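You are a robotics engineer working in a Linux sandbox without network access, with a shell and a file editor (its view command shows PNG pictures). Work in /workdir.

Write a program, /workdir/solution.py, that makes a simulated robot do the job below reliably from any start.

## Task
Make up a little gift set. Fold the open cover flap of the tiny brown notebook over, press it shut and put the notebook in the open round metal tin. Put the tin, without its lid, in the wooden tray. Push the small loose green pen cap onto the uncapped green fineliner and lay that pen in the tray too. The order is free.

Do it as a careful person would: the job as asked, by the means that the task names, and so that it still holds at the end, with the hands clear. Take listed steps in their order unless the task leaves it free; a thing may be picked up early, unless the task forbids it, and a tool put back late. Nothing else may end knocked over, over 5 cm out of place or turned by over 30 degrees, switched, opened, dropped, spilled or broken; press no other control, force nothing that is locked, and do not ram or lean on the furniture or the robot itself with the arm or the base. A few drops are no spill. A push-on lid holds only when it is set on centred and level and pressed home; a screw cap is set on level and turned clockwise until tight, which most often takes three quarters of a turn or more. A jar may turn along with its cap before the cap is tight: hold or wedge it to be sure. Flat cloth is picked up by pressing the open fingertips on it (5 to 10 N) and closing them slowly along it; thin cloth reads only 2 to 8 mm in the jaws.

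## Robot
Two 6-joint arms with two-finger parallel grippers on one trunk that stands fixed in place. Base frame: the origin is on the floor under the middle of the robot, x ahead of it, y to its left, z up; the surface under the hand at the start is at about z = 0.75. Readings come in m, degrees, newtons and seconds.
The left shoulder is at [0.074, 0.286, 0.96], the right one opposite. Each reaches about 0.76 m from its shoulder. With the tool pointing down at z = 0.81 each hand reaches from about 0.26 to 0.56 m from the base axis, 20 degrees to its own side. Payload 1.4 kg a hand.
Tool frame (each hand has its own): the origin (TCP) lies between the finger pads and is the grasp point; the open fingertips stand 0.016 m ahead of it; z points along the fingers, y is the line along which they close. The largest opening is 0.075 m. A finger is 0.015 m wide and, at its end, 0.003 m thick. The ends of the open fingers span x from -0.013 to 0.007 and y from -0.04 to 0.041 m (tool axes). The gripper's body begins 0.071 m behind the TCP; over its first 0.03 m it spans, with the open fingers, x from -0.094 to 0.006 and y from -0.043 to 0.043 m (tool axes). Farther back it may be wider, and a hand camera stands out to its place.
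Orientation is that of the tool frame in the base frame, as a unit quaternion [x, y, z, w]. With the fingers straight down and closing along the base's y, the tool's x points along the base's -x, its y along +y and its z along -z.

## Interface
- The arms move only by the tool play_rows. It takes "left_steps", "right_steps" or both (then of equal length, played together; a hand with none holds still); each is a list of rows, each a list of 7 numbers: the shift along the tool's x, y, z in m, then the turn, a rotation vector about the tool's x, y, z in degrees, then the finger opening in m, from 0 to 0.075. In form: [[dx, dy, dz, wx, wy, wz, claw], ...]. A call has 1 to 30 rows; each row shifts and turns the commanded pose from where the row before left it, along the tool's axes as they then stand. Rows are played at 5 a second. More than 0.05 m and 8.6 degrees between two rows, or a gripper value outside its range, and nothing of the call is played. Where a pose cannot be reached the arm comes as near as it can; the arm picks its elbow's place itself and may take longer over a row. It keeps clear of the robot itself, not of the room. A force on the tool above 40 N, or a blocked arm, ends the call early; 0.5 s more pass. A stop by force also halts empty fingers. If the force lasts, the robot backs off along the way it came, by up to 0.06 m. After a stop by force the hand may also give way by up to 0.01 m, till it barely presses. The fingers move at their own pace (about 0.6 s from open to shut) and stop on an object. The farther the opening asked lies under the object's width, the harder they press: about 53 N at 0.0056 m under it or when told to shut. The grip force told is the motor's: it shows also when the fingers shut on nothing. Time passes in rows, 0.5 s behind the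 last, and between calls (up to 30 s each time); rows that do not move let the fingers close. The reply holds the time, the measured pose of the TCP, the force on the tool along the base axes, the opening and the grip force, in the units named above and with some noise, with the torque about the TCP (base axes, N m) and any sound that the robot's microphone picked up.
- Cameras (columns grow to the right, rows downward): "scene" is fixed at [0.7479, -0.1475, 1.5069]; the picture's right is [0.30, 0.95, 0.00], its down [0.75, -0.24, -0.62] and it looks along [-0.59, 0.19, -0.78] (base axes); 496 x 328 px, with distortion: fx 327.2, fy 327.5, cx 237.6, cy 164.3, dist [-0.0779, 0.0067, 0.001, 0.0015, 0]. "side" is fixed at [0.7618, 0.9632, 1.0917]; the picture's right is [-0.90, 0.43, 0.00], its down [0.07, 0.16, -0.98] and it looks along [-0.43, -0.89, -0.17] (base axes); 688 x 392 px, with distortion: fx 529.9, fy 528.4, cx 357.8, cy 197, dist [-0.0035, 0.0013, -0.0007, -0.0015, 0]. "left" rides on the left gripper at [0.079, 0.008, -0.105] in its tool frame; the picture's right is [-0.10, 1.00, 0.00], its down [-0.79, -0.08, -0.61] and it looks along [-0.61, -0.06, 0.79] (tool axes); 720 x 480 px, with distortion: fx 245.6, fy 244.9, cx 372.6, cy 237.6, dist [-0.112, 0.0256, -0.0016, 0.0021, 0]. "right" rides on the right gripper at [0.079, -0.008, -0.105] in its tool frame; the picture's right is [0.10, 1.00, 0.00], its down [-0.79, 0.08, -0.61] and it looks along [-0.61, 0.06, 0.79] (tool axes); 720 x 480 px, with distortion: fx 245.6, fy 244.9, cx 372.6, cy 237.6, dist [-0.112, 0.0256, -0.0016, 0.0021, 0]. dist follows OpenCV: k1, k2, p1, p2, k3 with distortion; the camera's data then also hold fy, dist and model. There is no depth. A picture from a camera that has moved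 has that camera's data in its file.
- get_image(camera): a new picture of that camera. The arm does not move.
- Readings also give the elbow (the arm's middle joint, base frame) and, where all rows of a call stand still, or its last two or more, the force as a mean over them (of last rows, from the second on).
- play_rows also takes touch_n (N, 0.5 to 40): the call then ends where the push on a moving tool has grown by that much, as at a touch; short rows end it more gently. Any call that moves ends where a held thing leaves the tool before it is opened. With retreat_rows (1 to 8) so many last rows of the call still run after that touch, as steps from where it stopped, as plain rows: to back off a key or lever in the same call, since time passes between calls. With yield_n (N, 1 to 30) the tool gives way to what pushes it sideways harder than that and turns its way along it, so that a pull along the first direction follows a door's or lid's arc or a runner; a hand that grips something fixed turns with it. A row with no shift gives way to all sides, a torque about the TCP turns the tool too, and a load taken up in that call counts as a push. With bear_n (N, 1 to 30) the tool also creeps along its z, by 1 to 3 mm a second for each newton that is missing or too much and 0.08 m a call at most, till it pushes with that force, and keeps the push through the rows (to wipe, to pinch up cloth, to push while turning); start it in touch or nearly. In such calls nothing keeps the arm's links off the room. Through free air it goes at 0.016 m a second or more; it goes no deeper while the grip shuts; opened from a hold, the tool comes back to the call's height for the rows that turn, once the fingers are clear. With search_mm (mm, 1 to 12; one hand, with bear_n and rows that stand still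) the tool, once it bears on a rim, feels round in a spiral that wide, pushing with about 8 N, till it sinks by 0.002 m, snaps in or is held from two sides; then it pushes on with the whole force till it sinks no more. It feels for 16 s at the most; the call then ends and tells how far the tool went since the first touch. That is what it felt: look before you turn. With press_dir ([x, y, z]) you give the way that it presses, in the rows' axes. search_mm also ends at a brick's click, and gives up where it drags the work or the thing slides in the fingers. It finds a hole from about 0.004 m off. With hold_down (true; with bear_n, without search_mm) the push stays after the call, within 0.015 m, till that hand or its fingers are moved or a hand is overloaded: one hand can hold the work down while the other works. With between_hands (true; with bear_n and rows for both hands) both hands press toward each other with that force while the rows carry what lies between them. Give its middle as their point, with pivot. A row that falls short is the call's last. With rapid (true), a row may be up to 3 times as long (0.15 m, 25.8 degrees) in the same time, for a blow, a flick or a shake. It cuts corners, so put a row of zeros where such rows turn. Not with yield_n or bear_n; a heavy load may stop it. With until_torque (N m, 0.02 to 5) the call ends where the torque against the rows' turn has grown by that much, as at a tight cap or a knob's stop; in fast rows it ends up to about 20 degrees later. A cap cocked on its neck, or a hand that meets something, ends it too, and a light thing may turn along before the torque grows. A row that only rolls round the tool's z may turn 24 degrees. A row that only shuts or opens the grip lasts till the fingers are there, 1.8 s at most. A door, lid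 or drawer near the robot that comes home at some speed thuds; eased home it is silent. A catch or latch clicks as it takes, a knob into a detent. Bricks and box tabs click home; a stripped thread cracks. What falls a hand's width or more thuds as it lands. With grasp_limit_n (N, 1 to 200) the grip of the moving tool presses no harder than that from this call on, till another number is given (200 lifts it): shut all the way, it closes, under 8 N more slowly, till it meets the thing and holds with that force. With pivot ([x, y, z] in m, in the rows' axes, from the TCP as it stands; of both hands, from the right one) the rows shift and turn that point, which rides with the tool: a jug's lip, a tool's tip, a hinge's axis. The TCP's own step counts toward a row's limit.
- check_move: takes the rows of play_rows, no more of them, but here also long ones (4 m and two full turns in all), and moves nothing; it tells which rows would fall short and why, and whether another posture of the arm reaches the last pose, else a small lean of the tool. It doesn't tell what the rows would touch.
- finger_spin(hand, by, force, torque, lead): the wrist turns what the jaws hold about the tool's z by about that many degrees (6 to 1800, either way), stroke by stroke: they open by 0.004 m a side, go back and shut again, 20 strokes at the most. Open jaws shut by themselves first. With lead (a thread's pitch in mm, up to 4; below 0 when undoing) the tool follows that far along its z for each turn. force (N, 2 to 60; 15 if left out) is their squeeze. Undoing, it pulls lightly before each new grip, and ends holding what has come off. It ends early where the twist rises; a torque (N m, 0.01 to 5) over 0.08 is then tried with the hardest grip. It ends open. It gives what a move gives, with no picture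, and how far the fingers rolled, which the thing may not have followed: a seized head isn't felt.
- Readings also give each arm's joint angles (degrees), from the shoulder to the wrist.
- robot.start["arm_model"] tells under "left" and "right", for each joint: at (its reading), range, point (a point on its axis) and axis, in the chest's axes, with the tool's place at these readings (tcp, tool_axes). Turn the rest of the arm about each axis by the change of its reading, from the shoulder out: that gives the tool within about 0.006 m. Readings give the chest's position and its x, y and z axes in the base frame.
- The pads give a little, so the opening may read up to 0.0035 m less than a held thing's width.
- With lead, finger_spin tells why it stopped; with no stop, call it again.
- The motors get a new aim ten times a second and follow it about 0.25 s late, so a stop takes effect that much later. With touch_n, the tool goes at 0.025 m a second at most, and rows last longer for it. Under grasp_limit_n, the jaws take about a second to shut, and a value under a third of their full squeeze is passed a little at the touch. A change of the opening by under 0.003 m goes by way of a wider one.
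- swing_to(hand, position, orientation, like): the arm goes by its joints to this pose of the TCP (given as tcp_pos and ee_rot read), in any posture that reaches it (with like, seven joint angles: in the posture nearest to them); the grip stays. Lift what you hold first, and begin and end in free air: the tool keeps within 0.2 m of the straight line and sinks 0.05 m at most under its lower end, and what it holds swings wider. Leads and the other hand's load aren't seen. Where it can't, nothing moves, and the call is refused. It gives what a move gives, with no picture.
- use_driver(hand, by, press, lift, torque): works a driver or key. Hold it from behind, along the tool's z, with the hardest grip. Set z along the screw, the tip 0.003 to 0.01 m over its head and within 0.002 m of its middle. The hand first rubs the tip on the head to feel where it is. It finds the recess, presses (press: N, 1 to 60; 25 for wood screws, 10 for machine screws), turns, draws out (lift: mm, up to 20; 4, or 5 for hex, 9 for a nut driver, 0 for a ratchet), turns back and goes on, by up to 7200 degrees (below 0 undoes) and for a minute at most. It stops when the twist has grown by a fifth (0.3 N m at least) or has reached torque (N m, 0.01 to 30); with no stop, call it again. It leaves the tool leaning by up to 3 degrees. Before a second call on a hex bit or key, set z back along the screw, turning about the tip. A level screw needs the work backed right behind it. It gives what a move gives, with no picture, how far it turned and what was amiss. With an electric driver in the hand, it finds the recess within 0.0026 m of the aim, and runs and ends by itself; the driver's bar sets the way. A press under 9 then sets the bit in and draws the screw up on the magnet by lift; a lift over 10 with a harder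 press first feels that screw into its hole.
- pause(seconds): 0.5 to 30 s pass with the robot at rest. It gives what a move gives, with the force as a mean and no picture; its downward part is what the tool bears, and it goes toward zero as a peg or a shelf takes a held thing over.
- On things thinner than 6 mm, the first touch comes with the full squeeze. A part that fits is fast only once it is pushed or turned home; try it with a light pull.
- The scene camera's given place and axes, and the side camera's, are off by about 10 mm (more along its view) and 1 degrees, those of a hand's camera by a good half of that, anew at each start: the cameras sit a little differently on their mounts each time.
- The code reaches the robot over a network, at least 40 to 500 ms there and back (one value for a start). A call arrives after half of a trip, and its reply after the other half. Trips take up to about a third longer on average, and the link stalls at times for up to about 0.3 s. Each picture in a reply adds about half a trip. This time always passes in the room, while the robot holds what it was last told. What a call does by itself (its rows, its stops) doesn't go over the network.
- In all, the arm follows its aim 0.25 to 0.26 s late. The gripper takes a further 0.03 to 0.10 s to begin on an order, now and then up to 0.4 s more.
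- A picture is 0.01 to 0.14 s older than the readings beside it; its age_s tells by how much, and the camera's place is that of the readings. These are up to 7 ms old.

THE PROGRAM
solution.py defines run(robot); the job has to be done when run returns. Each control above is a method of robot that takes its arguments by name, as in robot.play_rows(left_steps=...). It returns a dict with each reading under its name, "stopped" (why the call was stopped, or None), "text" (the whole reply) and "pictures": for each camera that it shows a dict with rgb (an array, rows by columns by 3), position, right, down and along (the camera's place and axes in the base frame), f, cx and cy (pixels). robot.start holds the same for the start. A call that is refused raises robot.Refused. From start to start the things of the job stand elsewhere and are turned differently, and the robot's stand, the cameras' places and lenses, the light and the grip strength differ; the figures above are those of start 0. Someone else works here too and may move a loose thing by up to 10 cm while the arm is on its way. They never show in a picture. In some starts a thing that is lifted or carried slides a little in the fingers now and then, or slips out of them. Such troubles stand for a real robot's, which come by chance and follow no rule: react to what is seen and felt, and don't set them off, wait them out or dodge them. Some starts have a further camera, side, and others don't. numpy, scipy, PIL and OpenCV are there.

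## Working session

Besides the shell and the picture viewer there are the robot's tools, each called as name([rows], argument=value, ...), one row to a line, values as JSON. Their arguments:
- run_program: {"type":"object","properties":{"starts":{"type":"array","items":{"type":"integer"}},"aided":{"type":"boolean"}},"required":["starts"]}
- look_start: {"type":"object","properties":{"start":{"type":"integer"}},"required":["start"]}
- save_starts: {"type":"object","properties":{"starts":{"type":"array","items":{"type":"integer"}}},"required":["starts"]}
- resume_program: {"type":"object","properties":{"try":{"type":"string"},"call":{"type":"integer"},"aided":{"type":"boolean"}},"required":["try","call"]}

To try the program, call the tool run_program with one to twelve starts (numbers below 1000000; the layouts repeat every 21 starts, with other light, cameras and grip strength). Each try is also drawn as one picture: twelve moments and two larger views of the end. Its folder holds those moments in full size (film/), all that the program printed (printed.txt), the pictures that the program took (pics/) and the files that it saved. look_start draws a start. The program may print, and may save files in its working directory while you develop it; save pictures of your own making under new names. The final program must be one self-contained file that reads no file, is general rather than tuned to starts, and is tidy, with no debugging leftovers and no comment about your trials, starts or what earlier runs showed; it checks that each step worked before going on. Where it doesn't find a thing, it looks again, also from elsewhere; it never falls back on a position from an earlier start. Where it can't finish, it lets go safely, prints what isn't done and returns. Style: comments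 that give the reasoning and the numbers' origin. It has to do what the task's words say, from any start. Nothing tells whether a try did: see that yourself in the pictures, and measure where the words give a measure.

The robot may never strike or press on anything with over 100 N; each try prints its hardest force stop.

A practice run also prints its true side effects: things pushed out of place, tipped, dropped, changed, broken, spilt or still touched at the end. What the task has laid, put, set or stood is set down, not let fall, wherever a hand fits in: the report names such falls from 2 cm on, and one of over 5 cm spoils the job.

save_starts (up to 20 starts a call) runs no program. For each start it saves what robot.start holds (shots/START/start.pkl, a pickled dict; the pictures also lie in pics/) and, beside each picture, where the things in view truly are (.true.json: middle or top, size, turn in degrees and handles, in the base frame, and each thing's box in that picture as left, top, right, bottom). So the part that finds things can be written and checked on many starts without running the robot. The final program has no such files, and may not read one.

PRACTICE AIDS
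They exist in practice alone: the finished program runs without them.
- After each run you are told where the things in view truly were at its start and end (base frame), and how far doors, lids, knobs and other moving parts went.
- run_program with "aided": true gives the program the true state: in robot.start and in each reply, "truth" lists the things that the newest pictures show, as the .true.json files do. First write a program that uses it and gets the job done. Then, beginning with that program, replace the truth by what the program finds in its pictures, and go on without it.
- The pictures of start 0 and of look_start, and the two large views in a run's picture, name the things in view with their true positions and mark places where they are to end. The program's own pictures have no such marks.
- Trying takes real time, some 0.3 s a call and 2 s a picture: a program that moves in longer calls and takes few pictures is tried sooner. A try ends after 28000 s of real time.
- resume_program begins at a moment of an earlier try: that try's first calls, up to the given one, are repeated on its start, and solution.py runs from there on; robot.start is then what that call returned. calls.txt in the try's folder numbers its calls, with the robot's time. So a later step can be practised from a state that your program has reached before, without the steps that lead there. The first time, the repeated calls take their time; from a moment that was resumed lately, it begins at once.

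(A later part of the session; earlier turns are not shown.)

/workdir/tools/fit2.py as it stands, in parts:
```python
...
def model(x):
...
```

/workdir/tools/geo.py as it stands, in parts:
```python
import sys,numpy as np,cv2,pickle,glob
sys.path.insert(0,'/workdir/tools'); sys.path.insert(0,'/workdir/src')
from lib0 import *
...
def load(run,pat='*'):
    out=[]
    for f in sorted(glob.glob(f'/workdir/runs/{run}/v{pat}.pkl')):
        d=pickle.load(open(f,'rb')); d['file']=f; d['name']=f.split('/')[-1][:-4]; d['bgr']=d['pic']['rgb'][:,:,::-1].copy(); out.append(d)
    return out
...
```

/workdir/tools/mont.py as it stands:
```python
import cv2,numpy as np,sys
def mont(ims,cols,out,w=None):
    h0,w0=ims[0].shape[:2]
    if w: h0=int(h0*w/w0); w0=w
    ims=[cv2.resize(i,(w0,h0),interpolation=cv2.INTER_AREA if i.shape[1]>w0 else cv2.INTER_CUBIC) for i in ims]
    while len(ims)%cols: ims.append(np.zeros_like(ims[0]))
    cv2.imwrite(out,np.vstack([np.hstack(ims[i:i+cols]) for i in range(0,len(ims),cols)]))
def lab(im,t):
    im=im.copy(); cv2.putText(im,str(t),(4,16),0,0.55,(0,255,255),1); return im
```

```bash
cd /workdir; cat > src/a_core.py <<'E'
import cv2
import numpy as np
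from scipy.optimize import least_squares
from scipy.spatial.transform import Rotation

TABLE = 0.75        # the desk top, from the task sheet; the calibration is anchored to it
OPEN = 0.075        # largest opening of the jaws
TIP = 0.016         # the fingertips stand this far ahead of the TCP
UP = np.array([0.0, 0.0, 1.0])
JOINTS = [0, 1, 3, 4, 5, 6]     # the third of the seven readings is a joint that does not move


class Trouble(Exception):
    """A step did not work; the text says what was seen or felt."""


# ---------------------------------------------------------------- geometry

def unit(v):
    v = np.asarray(v, float)
    return v / np.maximum(np.linalg.norm(v, axis=-1, keepdims=True), 1e-12)


def turn(rotvec):
    return Rotation.from_rotvec(rotvec).as_matrix()


def rotvec(R):
    return Rotation.from_matrix(R).as_rotvec()


def pose(p=(0, 0, 0), R=np.eye(3)):
    T = np.eye(4)
    T[:3, :3], T[:3, 3] = R, p
    return T


def inverse(T):
    return pose(-T[:3, :3].T @ T[:3, 3], T[:3, :3].T)


def apply(T, points):
    return np.asarray(points, float) @ T[:3, :3].T + T[:3, 3]


def shifted(T, by):
    return pose(T[:3, 3] + by, T[:3, :3])


def at_height(T, z):
    return shifted(T, UP * (z - T[2, 3]))


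def heading(v):
    return np.arctan2(v[1], v[0])


def level(yaw):
    return np.array([np.cos(yaw), np.sin(yaw), 0.0])


def pointing_down(yaw, pitch=0.0, roll=0.0):
    """Tool axes with the fingers down and the camera looking toward yaw.
    Pitch swings the fingertips away from the camera's side, roll swings them to the left."""
    return turn(UP * yaw) @ turn([roll, 0, 0]) @ turn([0, -pitch, 0]) @ np.diag([-1.0, 1.0, -1.0])


# ---------------------------------------------------------------- arm model

class Chain:
    """The arm as its motors read it. Poses are those of the point between the fingertips."""

    def __init__(self, model, chest):
        self.zero = np.radians(model["at"])[JOINTS]
        self.limits = np.radians(model["range"])[JOINTS]
        self.points = np.array(model["point"])[JOINTS] + chest
        self.axes = unit(np.array(model["axis"])[JOINTS])
        axes = Rotation.from_matrix(np.transpose(model["tool_axes"])).as_matrix()
        self.tool = pose(model["tcp"] + chest, axes) @ pose(UP * TIP)

    def forward(self, q):
        """The tool's pose, and a point on and the direction of each joint's axis."""
        T, points, axes = np.eye(4), [], []
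        for point, axis, angle in zip(self.points, self.axes, q - self.zero):
            points.append(T[:3, :3] @ point + T[:3, 3])
            axes.append(T[:3, :3] @ axis)
            R = cv2.Rodrigues(axis * angle)[0]
            T = T @ pose(point - R @ point, R)
        return T @ self.tool, np.array(points), np.array(axes)

    def solve(self, goal, q):
        """Joint angles for a pose (damped Newton steps from q), and how far they fall short."""
        for _ in range(40):
            T, points, axes = self.forward(q)
            # A radian counts as 0.2 m, the length of the hand.
            error = np.r_[goal[:3, 3] - T[:3, 3], 0.2 * rotvec(goal[:3, :3] @ T[:3, :3].T)]
            if np.linalg.norm(error) < 2e-5:
                break
            J = np.vstack([np.cross(axes, T[:3, 3] - points).T, 0.2 * axes.T])
            step = np.linalg.solve(J.T @ J + 1e-4 * np.eye(6), J.T @ error)
            q = np.clip(q + step * min(1.0, 0.5 / np.abs(step).max()), *self.limits.T)
        return q, np.linalg.norm(error)


class Errors:
    """How an arm and its camera differ from their readings. The numbers are multiples of a
    spread round an expected value, so that zero is the best guess before any picture."""

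    COUNT = 20

    def __init__(self, x=np.zeros(COUNT)):
        self.offsets = 0.04 * x[:6]                         # rad; the sheet tells of 2 to 6 degrees
        self.base = 0.004 * x[6:9]                          # m
        self.mount_shift = 0.008 * x[9:12]                  # m, in the tool's axes
        self.mount_turn = turn(0.008 * x[12:15])
        # Shoulder, elbow and two wrist joints sag with the lever of the hand's weight (rad per m).
        self.sag = np.array([0.015, 0.0, 0.1, 0.16]) + np.array([0.01, 0.02, 0.04, 0.04]) * x[15:19]
        # No weight loads the first joint, so it trails its motor by its play, either way.
        self.play = 0.002 + 0.0005 * x[19]

    def correction(self, frames, swing):
        """The rigid move that takes a pose as read to the true one."""
        T, points, axes = frames
        weight_at = 0.7 * points[5] + 0.3 * T[:3, 3]
        angles = self.offsets.copy()
        angles[0] -= self.play * swing
        angles[1:5] += self.sag * np.sum(np.cross(weight_at - points[1:5], -UP) * axes[1:5], axis=1)
        G = pose(self.base)
        for point, axis, angle in zip(points, axes, angles):
            R = cv2.Rodrigues(axis * angle)[0]
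            G = G @ pose(point - R @ point, R)
        return G

    def mounted(self, nominal):
        """The camera's true pose on the tool."""
        return pose(nominal[:3, 3] + self.mount_shift, self.mount_turn @ nominal[:3, :3])


# ---------------------------------------------------------------- pictures

class View:
    """One picture. That of a hand's camera also keeps the arm's readings."""

    def __init__(self, picture, arm=None):
        self.rgb = picture["rgb"]
        self.matrix = np.array([[picture["f"], 0, picture["cx"]],
                                [0, picture.get("fy", picture["f"]), picture["cy"]], [0, 0, 1]])
        self.dist = np.array(picture.get("dist", np.zeros(5)), float)
        axes = np.transpose([picture["right"], picture["down"], picture["along"]])
        self.read = pose(picture["position"], Rotation.from_matrix(axes).as_matrix())
        self.camera, self.side = self.read, None
        if arm:
            self.side, self.width, self.swing = arm.side, arm.width, arm.swing
            self.frames = arm.chain.forward(arm.q)
            self.mount = inverse(arm.read) @ self.read
            self.correct(arm.errors, self.mount if arm.mount is None else arm.mount)

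    def correct(self, errors, mount):
        self.tool = errors.correction(self.frames, self.swing) @ self.read @ inverse(mount)
        self.camera = self.tool @ errors.mounted(mount)

    def pixels_of_local(self, points):
        xy = points[..., :2] / np.maximum(points[..., 2:], 1e-3)
        x, y = np.moveaxis(np.clip(xy, -4, 4), -1, 0)
        k1, k2, p1, p2, k3 = self.dist
        r2 = x * x + y * y
        gain = 1 + r2 * (k1 + r2 * (k2 + r2 * k3))
        bent = np.stack([x * gain + 2 * p1 * x * y + p2 * (r2 + 2 * x * x),
                         y * gain + 2 * p2 * x * y + p1 * (r2 + 2 * y * y)], axis=-1)
        return bent * np.diag(self.matrix)[:2] + self.matrix[:2, 2]

    def pixels(self, points):
        return self.pixels_of_local(apply(inverse(self.camera), points))

    def local_rays(self, pixels):
        flat = cv2.undistortPointsIter(np.reshape(pixels, (-1, 1, 2)).astype(float), self.matrix,
                                       self.dist, None, None, (3, 50, 1e-6)).reshape(-1, 2)
        return unit(np.c_[flat, np.ones(len(flat))])

    def rays(self, pixels):
        return self.local_rays(pixels) @ self.camera[:3, :3].T

    def on_plane(self, pixels, z):
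        rays = self.rays(pixels)
        reach = (z - self.camera[2, 3]) / np.minimum(rays[:, 2:], -1e-3)
        return self.camera[:3, 3] + rays * reach


def sample(image, pixels):
    """The image's values at these (column, row) places, zero outside it."""
    grid = np.clip(pixels, -9, 9000).astype(np.float32)
    if grid.ndim == 2:
        return cv2.remap(image, grid[None], None, cv2.INTER_LINEAR)[0]
    return cv2.remap(image, grid, None, cv2.INTER_LINEAR)


E
cat > src/b_calib.py <<'E'
# ---------------------------------------------------------------- calibration

# Where the gripper itself stands in a hand's picture (pixels), with room for the mount's error.
GRIPPER_IN_VIEW = np.array([[270, 190], [470, 190], [580, 330], [540, 480], [190, 480], [140, 330]])


def features(view):
    """SIFT points as rays in the camera's axes: once from the picture as it is, and once from the
    picture laid flat on the desk, where things look alike from very different sides."""
    grey = cv2.cvtColor(view.rgb, cv2.COLOR_RGB2GRAY)
    mask = cv2.fillPoly(np.full(grey.shape, 255, np.uint8), [GRIPPER_IN_VIEW], 0)
    x, y = np.meshgrid(np.arange(0.05, 1.0, 0.0012), np.arange(-0.7, 0.6, 0.0012))
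    source = view.pixels(np.stack([x, y, np.full_like(x, TABLE + 0.005)], axis=-1)).astype(np.float32)
    flat_mask = cv2.erode(sample(mask, source), np.ones((15, 15))) // 255
    sift = cv2.SIFT_create(1200, contrastThreshold=0.015, enable_precise_upscale=True)
    sets = []
    for image, allowed in ((grey, mask), (sample(grey, source), flat_mask)):
        points, descriptors = sift.detectAndCompute(image, allowed)
        if len(points) < 10:
            sets.append(None)
            continue
        pixels = np.array([point.pt for point in points])
        sets.append((view.local_rays(pixels if image is grey else sample(source, pixels)),
                     unit(descriptors).astype(np.float32)))
    return sets


def shared_rays(first, second):
    """Pairs of rays to the same points in two pictures that agree on one camera move."""
    pairs = [np.zeros((0, 2, 3))]
    for a, b in zip(first, second):
        if a and b:
            distance = 2 - 2 * a[1] @ b[1].T
            rows = np.arange(len(distance))
            best, runner_up = np.argpartition(distance, 1, axis=1)[:, :2].T
            clear = distance[rows, best] < 0.7 ** 2 * distance[rows, runner_up]     # Lowe's ratio
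            keep = clear & (distance.argmin(axis=0)[best] == rows)
            pairs.append(np.stack([a[0][keep], b[0][best[keep]]], axis=1))
    pairs = np.concatenate(pairs)
    if len(pairs) < 12:
        return pairs[:0]
    flat = pairs[:, :, :2] / pairs[:, :, 2:]
    agree = cv2.findEssentialMat(flat[:, 0].copy(), flat[:, 1].copy(), np.eye(3), cv2.RANSAC, 0.999, 0.006)[1]
    return pairs[:0] if agree is None or agree.sum() < 10 else pairs[agree.ravel() > 0]


def fingertips(views):
    """Pixels of the two open fingertips: the peaks of the black shapes that stay in every picture."""
    still = np.median([view.rgb.max(axis=2) for view in views], axis=0).astype(np.float32)
    column, row = np.round(views[0].matrix[:2, 2]).astype(int)
    tips = []
    for left in (column - 125, column - 5):
        part = still[row - 75:row + 20, left:left + 120]
        # Eight times enlarged, the half-way grey gives the outline to a fraction of a pixel.
        large = cv2.resize(part, None, fx=8, fy=8, interpolation=cv2.INTER_CUBIC)
        dark = large < (np.percentile(part, 2) + np.median(part)) / 2
        labels, stats = cv2.connectedComponentsWithStats(dark.astype(np.uint8))[1:3]
        rows, columns = np.nonzero(labels == 1 + stats[1:, cv2.CC_STAT_AREA].argmax())
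        peak = np.array([columns[rows < rows.min() + 12].mean(), rows.min()])
        tips.append((peak - 3.5) / 8 + [left, row - 75])
    return np.array(tips)


def calibrate(arms, views):
    """Find each arm's errors: rays to the same point must meet, and the fingertips must stand in
    the pictures where the sheet's measures of the tool put them."""
    found = [features(view) for view in views]
    links = [(i, j, shared_rays(found[i], found[j])) for i in range(len(views)) for j in range(i)]
    first = np.concatenate([[i] * len(pairs) for i, _, pairs in links]).astype(int)
    second = np.concatenate([[j] * len(pairs) for _, j, pairs in links]).astype(int)
    rays = np.concatenate([pairs for _, _, pairs in links])
    own = [[view for view in views if view.side == arm.side] for arm in arms]
    tips = [fingertips(some) for some in own]
    # The corner of each fingertip nearest the camera, half-way through its 3 mm.
    corners = np.array([[0.007, -OPEN / 2 - 0.0015, 0], [0.007, OPEN / 2 + 0.0015, 0]])
    for arm, some in zip(arms, own):
        mean = np.mean([view.mount for view in some], axis=0)
        arm.mount = pose(mean[:3, 3], Rotation.from_matrix(mean[:3, :3]).as_matrix())

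    def misses(x):
        """By what angle each pair of rays misses, and by how many pixels each fingertip."""
        tip_misses = []
        for arm, some, seen, values in zip(arms, own, tips, x.reshape(2, -1)):
            arm.errors = Errors(values)
            for view in some:
                view.correct(arm.errors, arm.mount)
            tip_misses.append(some[0].pixels(apply(some[0].tool, corners)) - seen)
        cameras = np.array([view.camera for view in views])
        a = np.einsum("nij,nj->ni", cameras[first, :3, :3], rays[:, 0])
        b = np.einsum("nij,nj->ni", cameras[second, :3, :3], rays[:, 1])
        base = cameras[second, :3, 3] - cameras[first, :3, 3]
        across_a, across_b = np.cross(base, a), np.cross(base, b)
        scale = np.sqrt(np.sum(across_a ** 2 + across_b ** 2, axis=1))
        return np.sum(across_a * b, axis=1) / scale, np.ravel(tip_misses)

    def residuals(x, tolerance):
        angles, pixels = misses(x)
        # Cauchy's loss: wrong pairs, and things that were moved meanwhile, count for little.
        return np.r_[np.sign(angles) * np.sqrt(np.log1p((angles / tolerance) ** 2)), 4 * pixels, 2 * x]

    x = np.zeros(2 * Errors.COUNT)
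    for tolerance in (0.03, 0.006, 0.002):      # rad; the last is half a pixel
        x = least_squares(residuals, x, args=(tolerance,), max_nfev=12, ftol=1e-4).x
    angles, pixels = misses(x)
    DEV_calib(arms, x, angles, pixels, tips)
    return np.count_nonzero(np.abs(angles) < 0.003)


E
cat > src/c_arm.py <<'E'
# ---------------------------------------------------------------- moving

class Arm:
    """One arm. Goals are true poses of the point between the fingertips."""

    def __init__(self, rig, side):
        self.rig, self.side = rig, side
        self.sign = 1 if side == "left" else -1
        self.chain = Chain(rig.reading["arm_model"][side], np.array(rig.reading["chest position"]))
        self.errors, self.mount = Errors(), None
        self.command = self.read
        self.opening = OPEN
        self.swing, self.last_angle = 0.0, self.q[0]

    def value(self, name):
        return np.array(self.rig.reading[f"{self.side}_{name}"])

    @property
    def q(self):
        return np.radians(self.value("joint angles"))[JOINTS]

    @property
    def read(self):
        return pose(self.value("tcp_pos"), Rotation.from_quat(self.value("ee_rot")).as_matrix()) @ pose(UP * TIP)

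    @property
    def pose(self):
        return self.errors.correction(self.chain.forward(self.q), self.swing) @ self.read

    @property
    def width(self):
        return float(self.value("gripper_width"))

    @property
    def force(self):
        return self.value("mean force" if f"{self.side}_mean force" in self.rig.reading else "force")

    def note_swing(self):
        """Follow which side of its play the first joint leans on."""
        self.swing = np.clip(self.swing + (self.q[0] - self.last_angle) / 0.002, -1, 1)
        self.last_angle = self.q[0]

    def bearing(self, point):
        return heading(np.asarray(point)[:2] - self.chain.points[0, :2])

    def joints_for(self, goal):
        """The readings that go with a true pose, and how far they fall short."""
        # Start from the elbow-up posture that faces the goal.
        bearing = self.bearing(goal[:3, 3])
        roll = (heading(-goal[:3, 0]) - bearing + np.pi) % (2 * np.pi) - np.pi
        q = np.array([-self.sign * bearing, 0.7, 1.6, 0.8, np.pi / 2, self.sign * roll])
        q = np.clip(q, *self.chain.limits.T)
        for _ in range(3):
            q, short = self.chain.solve(inverse(self.errors.correction(self.chain.forward(q), 0)) @ goal, q)
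        return q, short

    def rows_through(self, commands):
        """Rows that take the command through these poses; they are steps of the TCP in its own axes."""
        rows = []
        for command in commands:
            step = pose(UP * TIP) @ inverse(self.command) @ command @ pose(-UP * TIP)
            rows.append(np.r_[step[:3, 3], np.degrees(rotvec(step[:3, :3])), self.opening].tolist())
            self.command = command
        return rows

    def path(self, goal, speed):
        """Commands along a straight line. The tool turns as its joints would turn it, which
        keeps the wrist from going round the side on which its range ends."""
        start, q_start = self.command, self.chain.solve(self.command, self.q)[0]
        q_end = self.joints_for(goal)[0]
        end = self.chain.forward(q_end)[0]
        distance = np.linalg.norm(end[:3, 3] - start[:3, 3])
        count = max(1, int(np.ceil(distance / (0.2 * speed))))
        while True:
            shares = np.arange(1, count + 1) / count
            commands = [pose((1 - s) * start[:3, 3] + s * end[:3, 3],
                             self.chain.forward((1 - s) * q_start + s * q_end)[0][:3, :3]) for s in shares]
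            turns = [np.linalg.norm(rotvec(a[:3, :3].T @ b[:3, :3])) for a, b in zip([start] + commands, commands)]
            if max(turns) < np.radians(8) or count > 90:    # a row may turn 8.6 degrees
                return commands
            count = max(count + 1, int(sum(turns) / np.radians(8)))

    def play(self, commands, rest=0, **options):
        rows = self.rows_through(list(commands))
        rows += [[0.0] * 6 + [self.opening]] * rest
        return self.rig.play({self: rows}, **options)

    def move(self, goal, speed=0.18, rest=0, **options):
        return self.play(self.path(goal, speed), rest, **options)

    def look(self):
        return View(self.rig.robot.get_image(camera=self.side)["pictures"][self.side], self)


class Rig:
    """The robot, its newest readings and its two arms."""

    def __init__(self, robot):
        self.robot, self.reading = robot, robot.start
        self.left, self.right = Arm(self, "left"), Arm(self, "right")
        self.arms = [self.left, self.right]

    def play(self, rows, **options):
        """Play rows for one arm or both; returns why they were stopped, or None."""
        count = max(map(len, rows.values()))
        padded = {arm: own + [[0.0] * 6 + [arm.opening]] * (count - len(own)) for arm, own in rows.items()}
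        for first in range(0, count, 30):
            steps = {f"{arm.side}_steps": own[first:first + 30] for arm, own in padded.items()}
            self.reading = self.robot.play_rows(**steps, **options)
            for arm in self.arms:
                arm.note_swing()
            if self.reading["stopped"]:
                for arm in rows:
                    arm.command = arm.read
                return self.reading["stopped"]
        return None


# Poses from which the left hand surveys the desk; the right hand's are their mirror images.
# They spread over the working space and turn each wrist joint both ways, so that the errors can be
# told apart. x, y, height over the desk (m); yaw, pitch, roll (degrees).
SURVEY = [(0.36, 0.26, 0.20, 10, 0, 0), (0.48, 0.24, 0.13, -35, 15, -18), (0.44, 0.18, 0.19, -85, 0, 12),
          (0.34, 0.12, 0.10, -70, 18, 20), (0.33, 0.06, 0.17, -25, -8, -5), (0.44, 0.10, 0.09, 25, 5, -20),
          (0.52, 0.06, 0.16, 0, 22, 0), (0.46, -0.02, 0.09, -45, 0, 0), (0.36, -0.06, 0.14, -100, 15, 0),
          (0.40, -0.04, 0.19, 15, 8, -22)]


def parking_pose(arm):
    return pose([0.30, 0.40 * arm.sign, TABLE + 0.20], pointing_down(0.0))


def survey(rig):
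    rig.play({arm: arm.rows_through(arm.path(parking_pose(arm), 0.18)) for arm in rig.arms})
    views = []
    for arm in rig.arms:
        for x, y, height, *angles in SURVEY:
            yaw, pitch, roll = np.radians(angles)
            arm.move(pose([x, y * arm.sign, TABLE + height], pointing_down(yaw * arm.sign, pitch, roll * arm.sign)), rest=1)
            views.append(arm.look())
        arm.move(parking_pose(arm))
    return views


E
cat > src/dev.py <<'E'
import pickle, time, os, traceback
np.set_printoptions(precision=4, suppress=True, linewidth=200)
_LOG=[None]
def DEV(*a):
    if _LOG[0] is None: print(*a)
    else: print(*a,file=_LOG[0],flush=True)
def mm(v): return np.round(1000*np.asarray(v),1)
def dg(v): return np.round(np.degrees(v),1)
_KNOWN=('_tcp_pos','_ee_rot','_force','mean force','_ft_torque','_gripper_width','_joint angles','_elbow','z of')
class DevRobot:
    def __init__(s,robot):
        s.robot=robot; s.start=robot.start; s.Refused=robot.Refused; s.n=0; s.truth=robot.start.get('truth'); s.t=0
        _LOG[0]=open('log.txt','w'); _DEVR[0]=s
    def __getattr__(s,f):
        def call(**kw):
            r=getattr(s.robot,f)(**kw); s.n+=1; s.t=r.get('t',s.t)
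            ex={k:v for k,v in r.items() if not k.endswith(_KNOWN) and k not in('text','t','truth','taken','pictures','chest position','chest axes') and v is not None}
            if ex and not (f=='check_move' and 'short' not in r['text']): DEV('   call',s.n,f,'t',s.t,ex)
            s.truth=r.get('truth'); return r
        return call
_DEVR=[None]
def DEV_true(*names):
    s=_DEVR[0]
    if not s.truth: return
    out=[]
    for n in names:
        c=[t for t in s.truth if t['name']==n and (n!='pen cap' or abs(t['yaw']+123)>0.5 and t['size'][0]==0.011) and (n!='fineliner pen' or t['size'][2]==0.141)]
        t=max(c,key=lambda t:t['centre'][1]) if c else None
        DEV('   TRUE',n,t and {k:v for k,v in t.items() if k in('centre','yaw','tilt','now','foot_top_z')}); out.append(t)
    return out
def DEV_calib(arms,x,angles,pixels,tips):
    DEV('calib n',len(angles),'good',(np.abs(angles)<0.003).sum(),'med mrad',np.median(np.abs(angles)*1000).round(2),'tip px',pixels.round(1))
    for a in arms:
        e=a.errors; DEV('  dq',dg(e.offsets),'base',mm(e.base),'cam',mm(e.mount_shift),dg(rotvec(e.mount_turn)),'sag',e.sag.round(2),'play',np.degrees(e.play).round(2))
def DEV_save(name,obj):
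    pickle.dump(obj,open(f'{_DEVR[0].n:03d}_{name}.pkl','wb'))
def _plain(o):
    return {k:v for k,v in o.__dict__.items() if k not in ('rig','cache')}
def DEV_view(view,tag=''):
    if _DEVR[0] is not None: DEV_save(f'view_{view.side}_{tag}',_plain(view))
def unview(d):
    v=View.__new__(View); v.__dict__.update(d); v.cache={}; return v
def DEV_state(rig,name,extra=None):
    DEV('CHECKPOINT',name,'call',_DEVR[0].n,'t',_DEVR[0].t)
    pickle.dump(dict(n=_DEVR[0].n,extra=extra,reading={k:v for k,v in rig.reading.items() if k!='pictures'},arms=[{k:(_plain(v) if k in('chain','errors') else v) for k,v in _plain(a).items()} for a in rig.arms]),open(f'ck_{name}.pkl','wb'))
def DEV_restore(robot,path):
    d=pickle.load(open(path,'rb')); rig=Rig.__new__(Rig); rig.robot=robot; rig.reading=d['reading']; rig.arms=[]
    for s in d['arms']:
        a=Arm.__new__(Arm); a.__dict__.update(s); a.rig=rig
        a.chain=Chain.__new__(Chain); a.chain.__dict__.update(s['chain']); a.errors=Errors(); a.errors.__dict__.update(s['errors']); rig.arms.append(a)
    rig.left,rig.right=rig.arms
    if robot is not None: robot.n=d['n']
    return rig,d['extra']
def DEV_arm(a,tag='',goal=None):
    T=a.pose
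    DEV(f'[{_DEVR[0].n} {_DEVR[0].t}]',tag,a.side,'p',mm(T[:3,3]),*(() if goal is None else ('err',mm(T[:3,3]-goal[:3,3]),dg(rotvec(T[:3,:3]@goal[:3,:3].T)))),'lag',mm(a.read[:3,3]-a.command[:3,3]),'F',a.force.round(1),'w',mm(a.width),a.value('gripper_force'))

E
cat > src/e3.py <<'E'
def run(robot):
    robot=DevRobot(robot); rig=Rig(robot)
    views=survey(rig)
    DEV_save('survey',[_plain(v) for v in views])
    DEV_view(View(robot.get_image(camera='scene')['pictures']['scene']),'scene')
    DEV_save('truth',robot.truth)
    t=time.time(); calibrate(rig.arms,views); DEV('time',time.time()-t)
    DEV_state(rig,'calib')
E
cat src/a_core.py src/b_calib.py src/c_arm.py src/dev.py src/e3.py > solution.py
```

```text
(no output)
```

run_program(starts=[7,1,16], aided=true)

```text
start 7: the program ran to its end; ended at 59 s after 44 calls; force stops 0; side effects: none; picture: runs/006_start7/film.png
truly, at the start (base frame, m): tiny notebook cover middle [0.42, -0.113, 0.764], turned to 131.4 degrees (shut 0.0, open 180.0); tiny notebook middle [0.42, -0.084, 0.753], turned -90.0 degrees; round tin middle [0.549, -0.014, 0.764], turned -150.0 degrees; wooden display tray middle [0.561, 0.164, 0.759], turned -85.0 degrees; fineliner pen middle [0.319, 0.13, 0.755], turned -90.0 degrees; eighth tiny notebook leaf middle [0.42, -0.084, 0.756], turned to 0.0 degrees (shut 0.0, open 180.0); pen cap middle [0.391, 0.191, 0.756], turned -45.0 degrees; tiny notebook charm middle [0.451, -0.106, 0.755], turned to 0.0 degrees (shut -70.0, open 70.0); pen cap middle [0.625, -0.206, 0.756], turned -123.0 degrees; pen cap middle [0.628, -0.225, 0.756], turned -134.0 degrees; fineliner pen middle [0.634, -0.247, 0.755], turned 45.0 degrees; pen cap middle [0.633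, -0.266, 0.756], turned -150.0 degrees; twelfth tiny sketchbook leaf middle [0.605, -0.337, 0.759], turned to 6.8 degrees (shut 0.0, open 180.0); tiny sketchbook middle [0.605, -0.336, 0.753], turned -89.0 degrees; thirteenth tiny sketchbook leaf middle [0.605, -0.36, 0.769], turned to 111.0 degrees (shut 0.0, open 180.0); art brush middle [0.68, 0.2, 0.755], turned -90.0 degrees
truly, at the end (base frame, m): tiny notebook cover middle [0.42, -0.113, 0.764], turned to 131.4 degrees (shut 0.0, open 180.0); tiny notebook middle [0.42, -0.084, 0.753], turned -90.0 degrees; round tin middle [0.549, -0.014, 0.764], turned -150.0 degrees; wooden display tray middle [0.561, 0.164, 0.759], turned -85.0 degrees; fineliner pen middle [0.319, 0.13, 0.755], turned -90.0 degrees; pen cap middle [0.391, 0.191, 0.756], turned -45.0 degrees; thirteenth tiny sketchbook leaf middle [0.605, -0.36, 0.769], turned to 111.0 degrees (shut 0.0, open 180.0); tiny sketchbook cover middle [0.605, -0.365, 0.766], turned to 126.2 degrees (shut 0.0, open 180.0); twelfth tiny sketchbook leaf middle [0.605, -0.337, 0.759], turned to 6.8 degrees (shut 0.0, open 180.0); tiny sketchbook middle [0.605, -0.336, 0.753], turned -89.0 degrees; tiny notebook charm middle [0.451, -0.106, 0.755], turned to 0.0 degrees (shut -70.0, open 70.0); cobalt gel pen middle [0.629, -0.407, 0.757], turned 151.0 degrees; eighth tiny notebook leaf middle [0.42, -0.084, 0.756], turned to 0.0 degrees (shut 0.0, open 180.0); gel pen middle [0.632, -0.445, 0.757], turned 138.0 degrees; pen cap middle [0.633, -0.266, 0.756], turned -150.0 degrees; fineliner pen middle [0.634, -0.247, 0.755], turned 45.0 degrees
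truly, parts that move: tiny notebook cover turns from 0 (shut) to 180 (open) degrees: 131.4 at the start, 131.4 to 131.4 on the way, 131.4 at the end; eighth tiny notebook leaf turns from 0 (shut) to 180 (open) degrees: 0 at the start, 0 to 0 on the way, 0 at the end; tiny notebook charm turns from -70 (shut) to 70 (open) degrees: 0 at the start, 0 to 0 on the way, 0 at the end; twelfth tiny sketchbook leaf turns from 0 (shut) to 180 (open) degrees: 6.8 at the start, 6.8 to 6.8 on the way, 6.8 at the end; thirteenth tiny sketchbook leaf turns from 0 (shut) to 180 (open) degrees: 111 at the start, 111 to 111 on the way, 111 at the end; tiny sketchbook cover turns from 0 (shut) to 180 (open) degrees: 126.2 at the start, 126.2 to 126.2 on the way, 126.2 at the end; eleventh tiny sketchbook leaf turns from 0 (shut) to 180 (open) degrees: 4.7 at the start, 4.7 to 4.7 on the way, 4.7 at the end; tenth tiny sketchbook leaf turns from 0 (shut) to 180 (open) degrees: 3.2 at the start, 3.2 to 3.2 on the way, 3.2 at the end

start 1: the program ran to its end; ended at 65 s after 44 calls; force stops 0; side effects: none; picture: runs/006_start1/film.png
truly, at the start (base frame, m): tiny notebook cover middle [0.37, -0.163, 0.764], turned to 131.4 degrees (shut 0.0, open 180.0); tiny notebook middle [0.37, -0.134, 0.753], turned -90.0 degrees; round tin middle [0.293, -0.035, 0.764], turned -34.0 degrees; wooden display tray middle [0.534, 0.061, 0.759], turned -87.0 degrees; fineliner pen middle [0.269, 0.08, 0.755], turned -90.0 degrees; eighth tiny notebook leaf middle [0.37, -0.134, 0.756], turned to 0.0 degrees (shut 0.0, open 180.0); tiny notebook charm middle [0.401, -0.156, 0.755], turned to 0.0 degrees (shut -70.0, open 70.0); pen cap middle [0.341, 0.141, 0.756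], turned -45.0 degrees; pen cap middle [0.575, -0.256, 0.756], turned -123.0 degrees; pen cap middle [0.578, -0.275, 0.756], turned -134.0 degrees; fineliner pen middle [0.584, -0.297, 0.755], turned 45.0 degrees; pen cap middle [0.583, -0.316, 0.756], turned -150.0 degrees; twelfth tiny sketchbook leaf middle [0.555, -0.387, 0.759], turned to 6.8 degrees (shut 0.0, open 180.0); tiny sketchbook middle [0.555, -0.386, 0.753], turned -89.0 degrees; fineliner pen middle [0.622, -0.287, 0.755], turned -123.0 degrees; thirteenth tiny sketchbook leaf middle [0.555, -0.41, 0.769], turned to 111.0 degrees (shut 0.0, open 180.0)
truly, at the end (base frame, m): tiny notebook cover middle [0.37, -0.163, 0.764], turned to 131.4 degrees (shut 0.0, open 180.0); tiny notebook middle [0.37, -0.134, 0.753], turned -90.0 degrees; round tin middle [0.293, -0.035, 0.764], turned -34.0 degrees; wooden display tray middle [0.534, 0.061, 0.759], turned -87.0 degrees; fineliner pen middle [0.269, 0.08, 0.755], turned -90.0 degrees; thirteenth tiny sketchbook leaf middle [0.555, -0.41, 0.769], turned to 111.0 degrees (shut 0.0, open 180.0); tiny sketchbook cover middle [0.555, -0.415, 0.766], turned to 126.2 degrees (shut 0.0, open 180.0); twelfth tiny sketchbook leaf middle [0.555, -0.387, 0.759], turned to 6.8 degrees (shut 0.0, open 180.0); eleventh tiny sketchbook leaf middle [0.554, -0.387, 0.758], turned to 4.7 degrees (shut 0.0, open 180.0); tiny sketchbook middle [0.555, -0.386, 0.753], turned -89.0 degrees; pen cap middle [0.341, 0.141, 0.756], turned -45.0 degrees; tiny notebook charm middle [0.401, -0.156, 0.755], turned to 0.0 degrees (shut -70.0, open 70.0); eighth tiny notebook leaf middle [0.37, -0.134, 0.756], turned to 0.0 degrees (shut 0.0, open 180.0); coral pen button middle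 [0.537, -0.547, 0.755], slid to -0.0 (shut 0.0, open 0.006); cobalt gel pen middle [0.579, -0.457, 0.757], turned 151.0 degrees; pen cap middle [0.583, -0.316, 0.756], turned -150.0 degrees
truly, parts that move: tiny notebook cover turns from 0 (shut) to 180 (open) degrees: 131.4 at the start, 131.4 to 131.4 on the way, 131.4 at the end; eighth tiny notebook leaf turns from 0 (shut) to 180 (open) degrees: 0 at the start, 0 to 0 on the way, 0 at the end; tiny notebook charm turns from -70 (shut) to 70 (open) degrees: 0 at the start, 0 to 0 on the way, 0 at the end; twelfth tiny sketchbook leaf turns from 0 (shut) to 180 (open) degrees: 6.8 at the start, 6.8 to 6.8 on the way, 6.8 at the end; thirteenth tiny sketchbook leaf turns from 0 (shut) to 180 (open) degrees: 111 at the start, 111 to 111 on the way, 111 at the end; tiny sketchbook cover turns from 0 (shut) to 180 (open) degrees: 126.2 at the start, 126.2 to 126.2 on the way, 126.2 at the end; seventh tiny notebook leaf turns from 0 (shut) to 180 (open) degrees: 0 at the start, 0 to 0 on the way, 0 at the end; sixth tiny notebook leaf turns from 0 (shut) to 180 (open) degrees: 0 at the start, 0 to 0 on the way, 0 at the end

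start 16: the program ran to its end; ended at 63 s after 44 calls; force stops 0; side effects: none; picture: runs/006_start16/film.png
truly, at the start (base frame, m): tiny notebook cover middle [0.42, -0.163, 0.764], turned to 131.4 degrees (shut 0.0, open 180.0); tiny notebook middle [0.42, -0.134, 0.753], turned -90.0 degrees; round tin middle [0.382, -0.037, 0.764], turned -112.0 degrees; wooden display tray middle [0.555, 0.015, 0.759], turned -113.0 degrees; fineliner pen middle [0.319, 0.08, 0.755], turned -90.0 degrees; pen cap middle [0.391, 0.141, 0.756], turned -45.0 degrees; eighth tiny notebook leaf middle [0.42, -0.134, 0.756], turned to 0.0 degrees (shut 0.0, open 180.0); tiny notebook charm middle [0.451, -0.156, 0.755], turned to 0.0 degrees (shut -70.0, open 70.0); pen cap middle [0.625, -0.256, 0.756], turned -123.0 degrees; pen cap middle [0.628, -0.275, 0.756], turned -134.0 degrees; fineliner pen middle [0.634, -0.297, 0.755], turned 45.0 degrees; pen cap middle [0.633, -0.316, 0.756], turned -150.0 degrees; twelfth tiny sketchbook leaf middle [0.605, -0.387, 0.759], turned to 6.8 degrees (shut 0.0, open 180.0); eleventh tiny sketchbook leaf middle [0.604, -0.387, 0.758], turned to 4.7 degrees (shut 0.0, open 180.0); tenth tiny sketchbook leaf middle [0.605, -0.387, 0.757], turned to 3.2 degrees (shut 0.0, open 180.0); thirteenth tiny sketchbook leaf middle [0.605, -0.41, 0.769], turned to 111.0 degrees (shut 0.0, open 180.0)
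truly, at the end (base frame, m): tiny notebook cover middle [0.42, -0.163, 0.764], turned to 131.4 degrees (shut 0.0, open 180.0); tiny notebook middle [0.42, -0.134, 0.753], turned -90.0 degrees; round tin middle [0.382, -0.037, 0.764], turned -112.0 degrees; wooden display tray middle [0.555, 0.015, 0.759], turned -113.0 degrees; fineliner pen middle [0.319, 0.08, 0.755], turned -90.0 degrees; pen cap middle [0.391, 0.141, 0.756], turned -45.0 degrees; tiny notebook charm middle [0.451, -0.156, 0.755], turned to 0.0 degrees (shut -70.0, open 70.0); eighth tiny notebook leaf middle [0.42, -0.134, 0.756], turned to 0.0 degrees (shut 0.0, open 180.0); thirteenth tiny sketchbook leaf middle [0.605, -0.41, 0.769], turned to 111.0 degrees (shut 0.0, open 180.0); tiny sketchbook cover middle [0.605, -0.415, 0.766], turned to 126.2 degrees (shut 0.0, open 180.0); twelfth tiny sketchbook leaf middle [0.605, -0.387, 0.759], turned to 6.8 degrees (shut 0.0, open 180.0); eleventh tiny sketchbook leaf middle [0.604, -0.387, 0.758], turned to 4.7 degrees (shut 0.0, open 180.0); tenth tiny sketchbook leaf middle [0.605, -0.387, 0.757], turned to 3.2 degrees (shut 0.0, open 180.0); tiny sketchbook middle [0.605, -0.386, 0.753], turned -89.0 degrees; cobalt gel pen middle [0.629, -0.457, 0.757], turned 151.0 degrees; tiny sketchbook charm middle [0.635, -0.408, 0.755], turned to 0.0 degrees (shut -70.0, open 70.0)
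truly, parts that move: tiny notebook cover turns from 0 (shut) to 180 (open) degrees: 131.4 at the start, 131.4 to 131.4 on the way, 131.4 at the end; eighth tiny notebook leaf turns from 0 (shut) to 180 (open) degrees: 0 at the start, 0 to 0 on the way, 0 at the end; tiny notebook charm turns from -70 (shut) to 70 (open) degrees: 0 at the start, 0 to 0 on the way, 0 at the end; twelfth tiny sketchbook leaf turns from 0 (shut) to 180 (open) degrees: 6.8 at the start, 6.8 to 6.8 on the way, 6.8 at the end; eleventh tiny sketchbook leaf turns from 0 (shut) to 180 (open) degrees: 4.7 at the start, 4.7 to 4.7 on the way, 4.7 at the end; tenth tiny sketchbook leaf turns from 0 (shut) to 180 (open) degrees: 3.2 at the start, 3.2 to 3.2 on the way, 3.2 at the end; thirteenth tiny sketchbook leaf turns from 0 (shut) to 180 (open) degrees: 111 at the start, 111 to 111 on the way, 111 at the end; tiny sketchbook cover turns from 0 (shut) to 180 (open) degrees: 126.2 at the start, 126.2 to 126.2 on the way, 126.2 at the end
```

```bash
cd /workdir; cat runs/006_*/log.txt | cut -c1-300
cat > tools/off.py <<'E'
import sys,glob,os
sys.path.insert(0,'/workdir/tools')
from mont import *
for f in sorted(glob.glob('/workdir/src/[a-y]_*.py'))+['/workdir/src/dev.py']:
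    exec(compile(open(f).read(),f,'exec'))
def R_(run): return glob.glob(f'/workdir/runs/{run}*')[0]
def load_survey(run,ck='calib'):
    rig,_=DEV_restore(None,f'{R_(run)}/ck_{ck}.pkl')
    V=[unview(d) for d in pickle.load(open(glob.glob(f'{R_(run)}/*_survey.pkl')[0],'rb'))]
    for v in V:
        a=rig.left if v.side=='left' else rig.right; v.correct(a.errors,a.mount)
    return rig,V
def load_views(run,pat='*'):
    out=[]
    for f in sorted(glob.glob(f'{R_(run)}/{pat}.pkl')):
        if '_view_' in f:
            v=unview(pickle.load(open(f,'rb'))); v.name=os.path.basename(f)[:-4].replace('_view',''); out.append(v)
    return out
def topview(v,c,half,res,z):
    x,y=np.meshgrid(c[0]+np.arange(half[0],-half[0],-res),c[1]+np.arange(half[1],-half[1],-res),indexing='ij')
    return sample(v.rgb,v.pixels(np.stack([x,y,0*x+z],-1)))[:,:,::-1].copy()
E
cat > /tmp/t.py <<'E'
exec(open('/workdir/tools/off.py').read())
ims=[]
for run,c in(('006_start7',(0.42,-0.084)),('006_start1/',(0.37,-0.134)),('006_start16',(0.42,-0.134))):
    R_=lambda r:'/workdir/runs/'+r
    rig,V=load_survey(run)
    for i in (3,4,7,9,10,12,13,14,15,17):
        im=topview(V[i],c,(0.042,0.042),0.0005,0.756); im[84]=(0,255,0); im[:,84]=(0,255,0); ims.append(lab(im,i))
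mont(ims,10,'/workdir/v/a.png')
E
python3 /tmp/t.py
```

```text
calib n 1327 good 1023 med mrad 1.18 tip px [ 0.   0.  -0.1 -0.1 -0.1 -0.1 -0.5  0.1]
  dq [-1.7  0.8  0.3 -0.3  1.1  5.8] base [1.  2.2 0.3] cam [ 9.9  4.8 -1.1] [ 0.2 -0.5 -0.5] sag [0.01 0.   0.1  0.2 ] play 0.11
  dq [ 1.6  1.  -0.4 -5.3 -1.1  1.7] base [-1.  -2.2 -0.3] cam [-4.2 -1.4  1.3] [ 0.3  0.3 -0.4] sag [ 0.02 -0.01  0.09  0.19] play 0.13
time 9.58689546585083
CHECKPOINT calib call 44 t 65.1
calib n 2057 good 1618 med mrad 1.09 tip px [ 0.2 -0.1 -0.3  0.   0.1  0.1 -0.1 -0.3]
  dq [ 0.4  0.4 -0.3 -1.7 -1.7 -1. ] base [-0.4  2.2 -0.7] cam [ 2.7  1.7 -1.5] [ 0.2 -0.4 -0.1] sag [0.02 0.01 0.09 0.22] play 0.12
  dq [-0.9  0.6  0.2 -0.4 -1.1 -1.4] base [ 0.4 -2.2  0.7] cam [  8.4  -2.5 -21.3] [-0.4 -0.3 -0.4] sag [0.01 0.01 0.13 0.18] play 0.14
time 12.150314807891846
CHECKPOINT calib call 44 t 62.4
calib n 1739 good 1447 med mrad 1.05 tip px [ 0.1 -0.4 -0.6  0.3  0.3  0.3 -0.  -0.4]
  dq [ 2.1 -0.1 -0.  -5.6 -0.6 -0.9] base [-1.2  0.6 -0.5] cam [ 7.5 -0.   8.6] [-0.3  0.  -0.1] sag [0.02 0.01 0.09 0.19] play 0.12
  dq [-2.  -0.2  0.6  0.2  1.   2.7] base [ 1.2 -0.6  0.5] cam [ 3.7  0.3 -4.5] [ 0.3  0.4 -0.2] sag [0.02 0.01 0.1  0.17] play 0.13
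time 8.64299464225769
CHECKPOINT calib call 44 t 58.8
```

View /workdir/v/a.png

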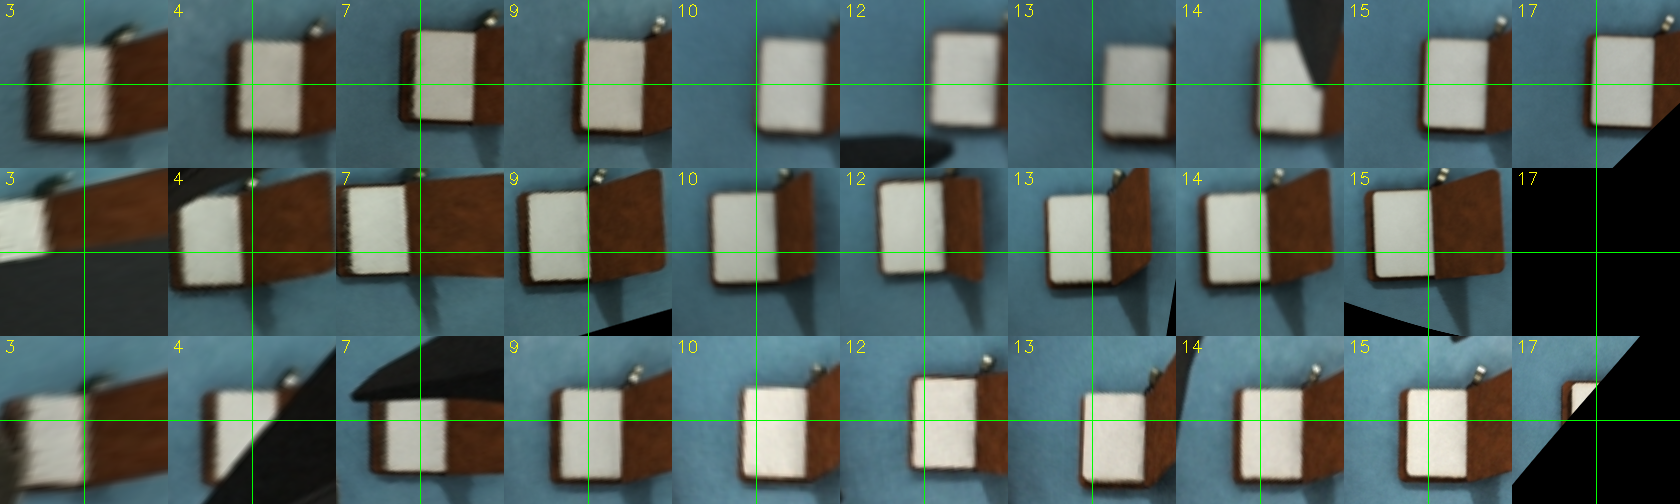

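save_starts(starts=[21,22,23,24,25,26,27,28,29,30,31,32,33,34,35,36,37,38,39,40])

```text
shots/21: start.pkl, pics/000_scene.true.json, pics/000_right.true.json, pics/000_left.true.json, pics/000_side.true.json
shots/22: start.pkl, pics/000_scene.true.json, pics/000_right.true.json, pics/000_left.true.json, pics/000_side.true.json
shots/23: start.pkl, pics/000_scene.true.json, pics/000_right.true.json, pics/000_left.true.json, pics/000_side.true.json
shots/24: start.pkl, pics/000_scene.true.json, pics/000_right.true.json, pics/000_left.true.json, pics/000_side.true.json
shots/25: start.pkl, pics/000_scene.true.json, pics/000_right.true.json, pics/000_left.true.json, pics/000_side.true.json
shots/26: start.pkl, pics/000_scene.true.json, pics/000_right.true.json, pics/000_left.true.json, pics/000_side.true.json
shots/27: start.pkl, pics/000_scene.true.json, pics/000_right.true.json, pics/000_left.true.json, pics/000_side.true.json
shots/28: start.pkl, pics/000_scene.true.json, pics/000_right.true.json, pics/000_left.true.json, pics/000_side.true.json
shots/29: start.pkl, pics/000_scene.true.json, pics/000_right.true.json, pics/000_left.true.json, pics/000_side.true.json
shots/30: start.pkl, pics/000_scene.true.json, pics/000_right.true.json, pics/000_left.true.json, pics/000_side.true.json
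shots/31: start.pkl, pics/000_scene.true.json, pics/000_right.true.json, pics/000_left.true.json, pics/000_side.true.json
shots/32: start.pkl, pics/000_scene.true.json, pics/000_right.true.json, pics/000_left.true.json, pics/000_side.true.json
shots/33: start.pkl, pics/000_scene.true.json, pics/000_right.true.json, pics/000_left.true.json, pics/000_side.true.json
shots/34: start.pkl, pics/000_scene.true.json, pics/000_right.true.json, pics/000_left.true.json, pics/000_side.true.json
shots/35: start.pkl, pics/000_scene.true.json, pics/000_right.true.json, pics/000_left.true.json, pics/000_side.true.json
shots/36: start.pkl, pics/000_scene.true.json, pics/000_right.true.json, pics/000_left.true.json, pics/000_side.true.json
shots/37: start.pkl, pics/000_scene.true.json, pics/000_right.true.json, pics/000_left.true.json, pics/000_side.true.json
shots/38: start.pkl, pics/000_scene.true.json, pics/000_right.true.json, pics/000_left.true.json, pics/000_side.true.json
shots/39: start.pkl, pics/000_scene.true.json, pics/000_right.true.json, pics/000_left.true.json, pics/000_side.true.json
shots/40: start.pkl, pics/000_scene.true.json, pics/000_right.true.json, pics/000_left.true.json, pics/000_side.true.json
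```

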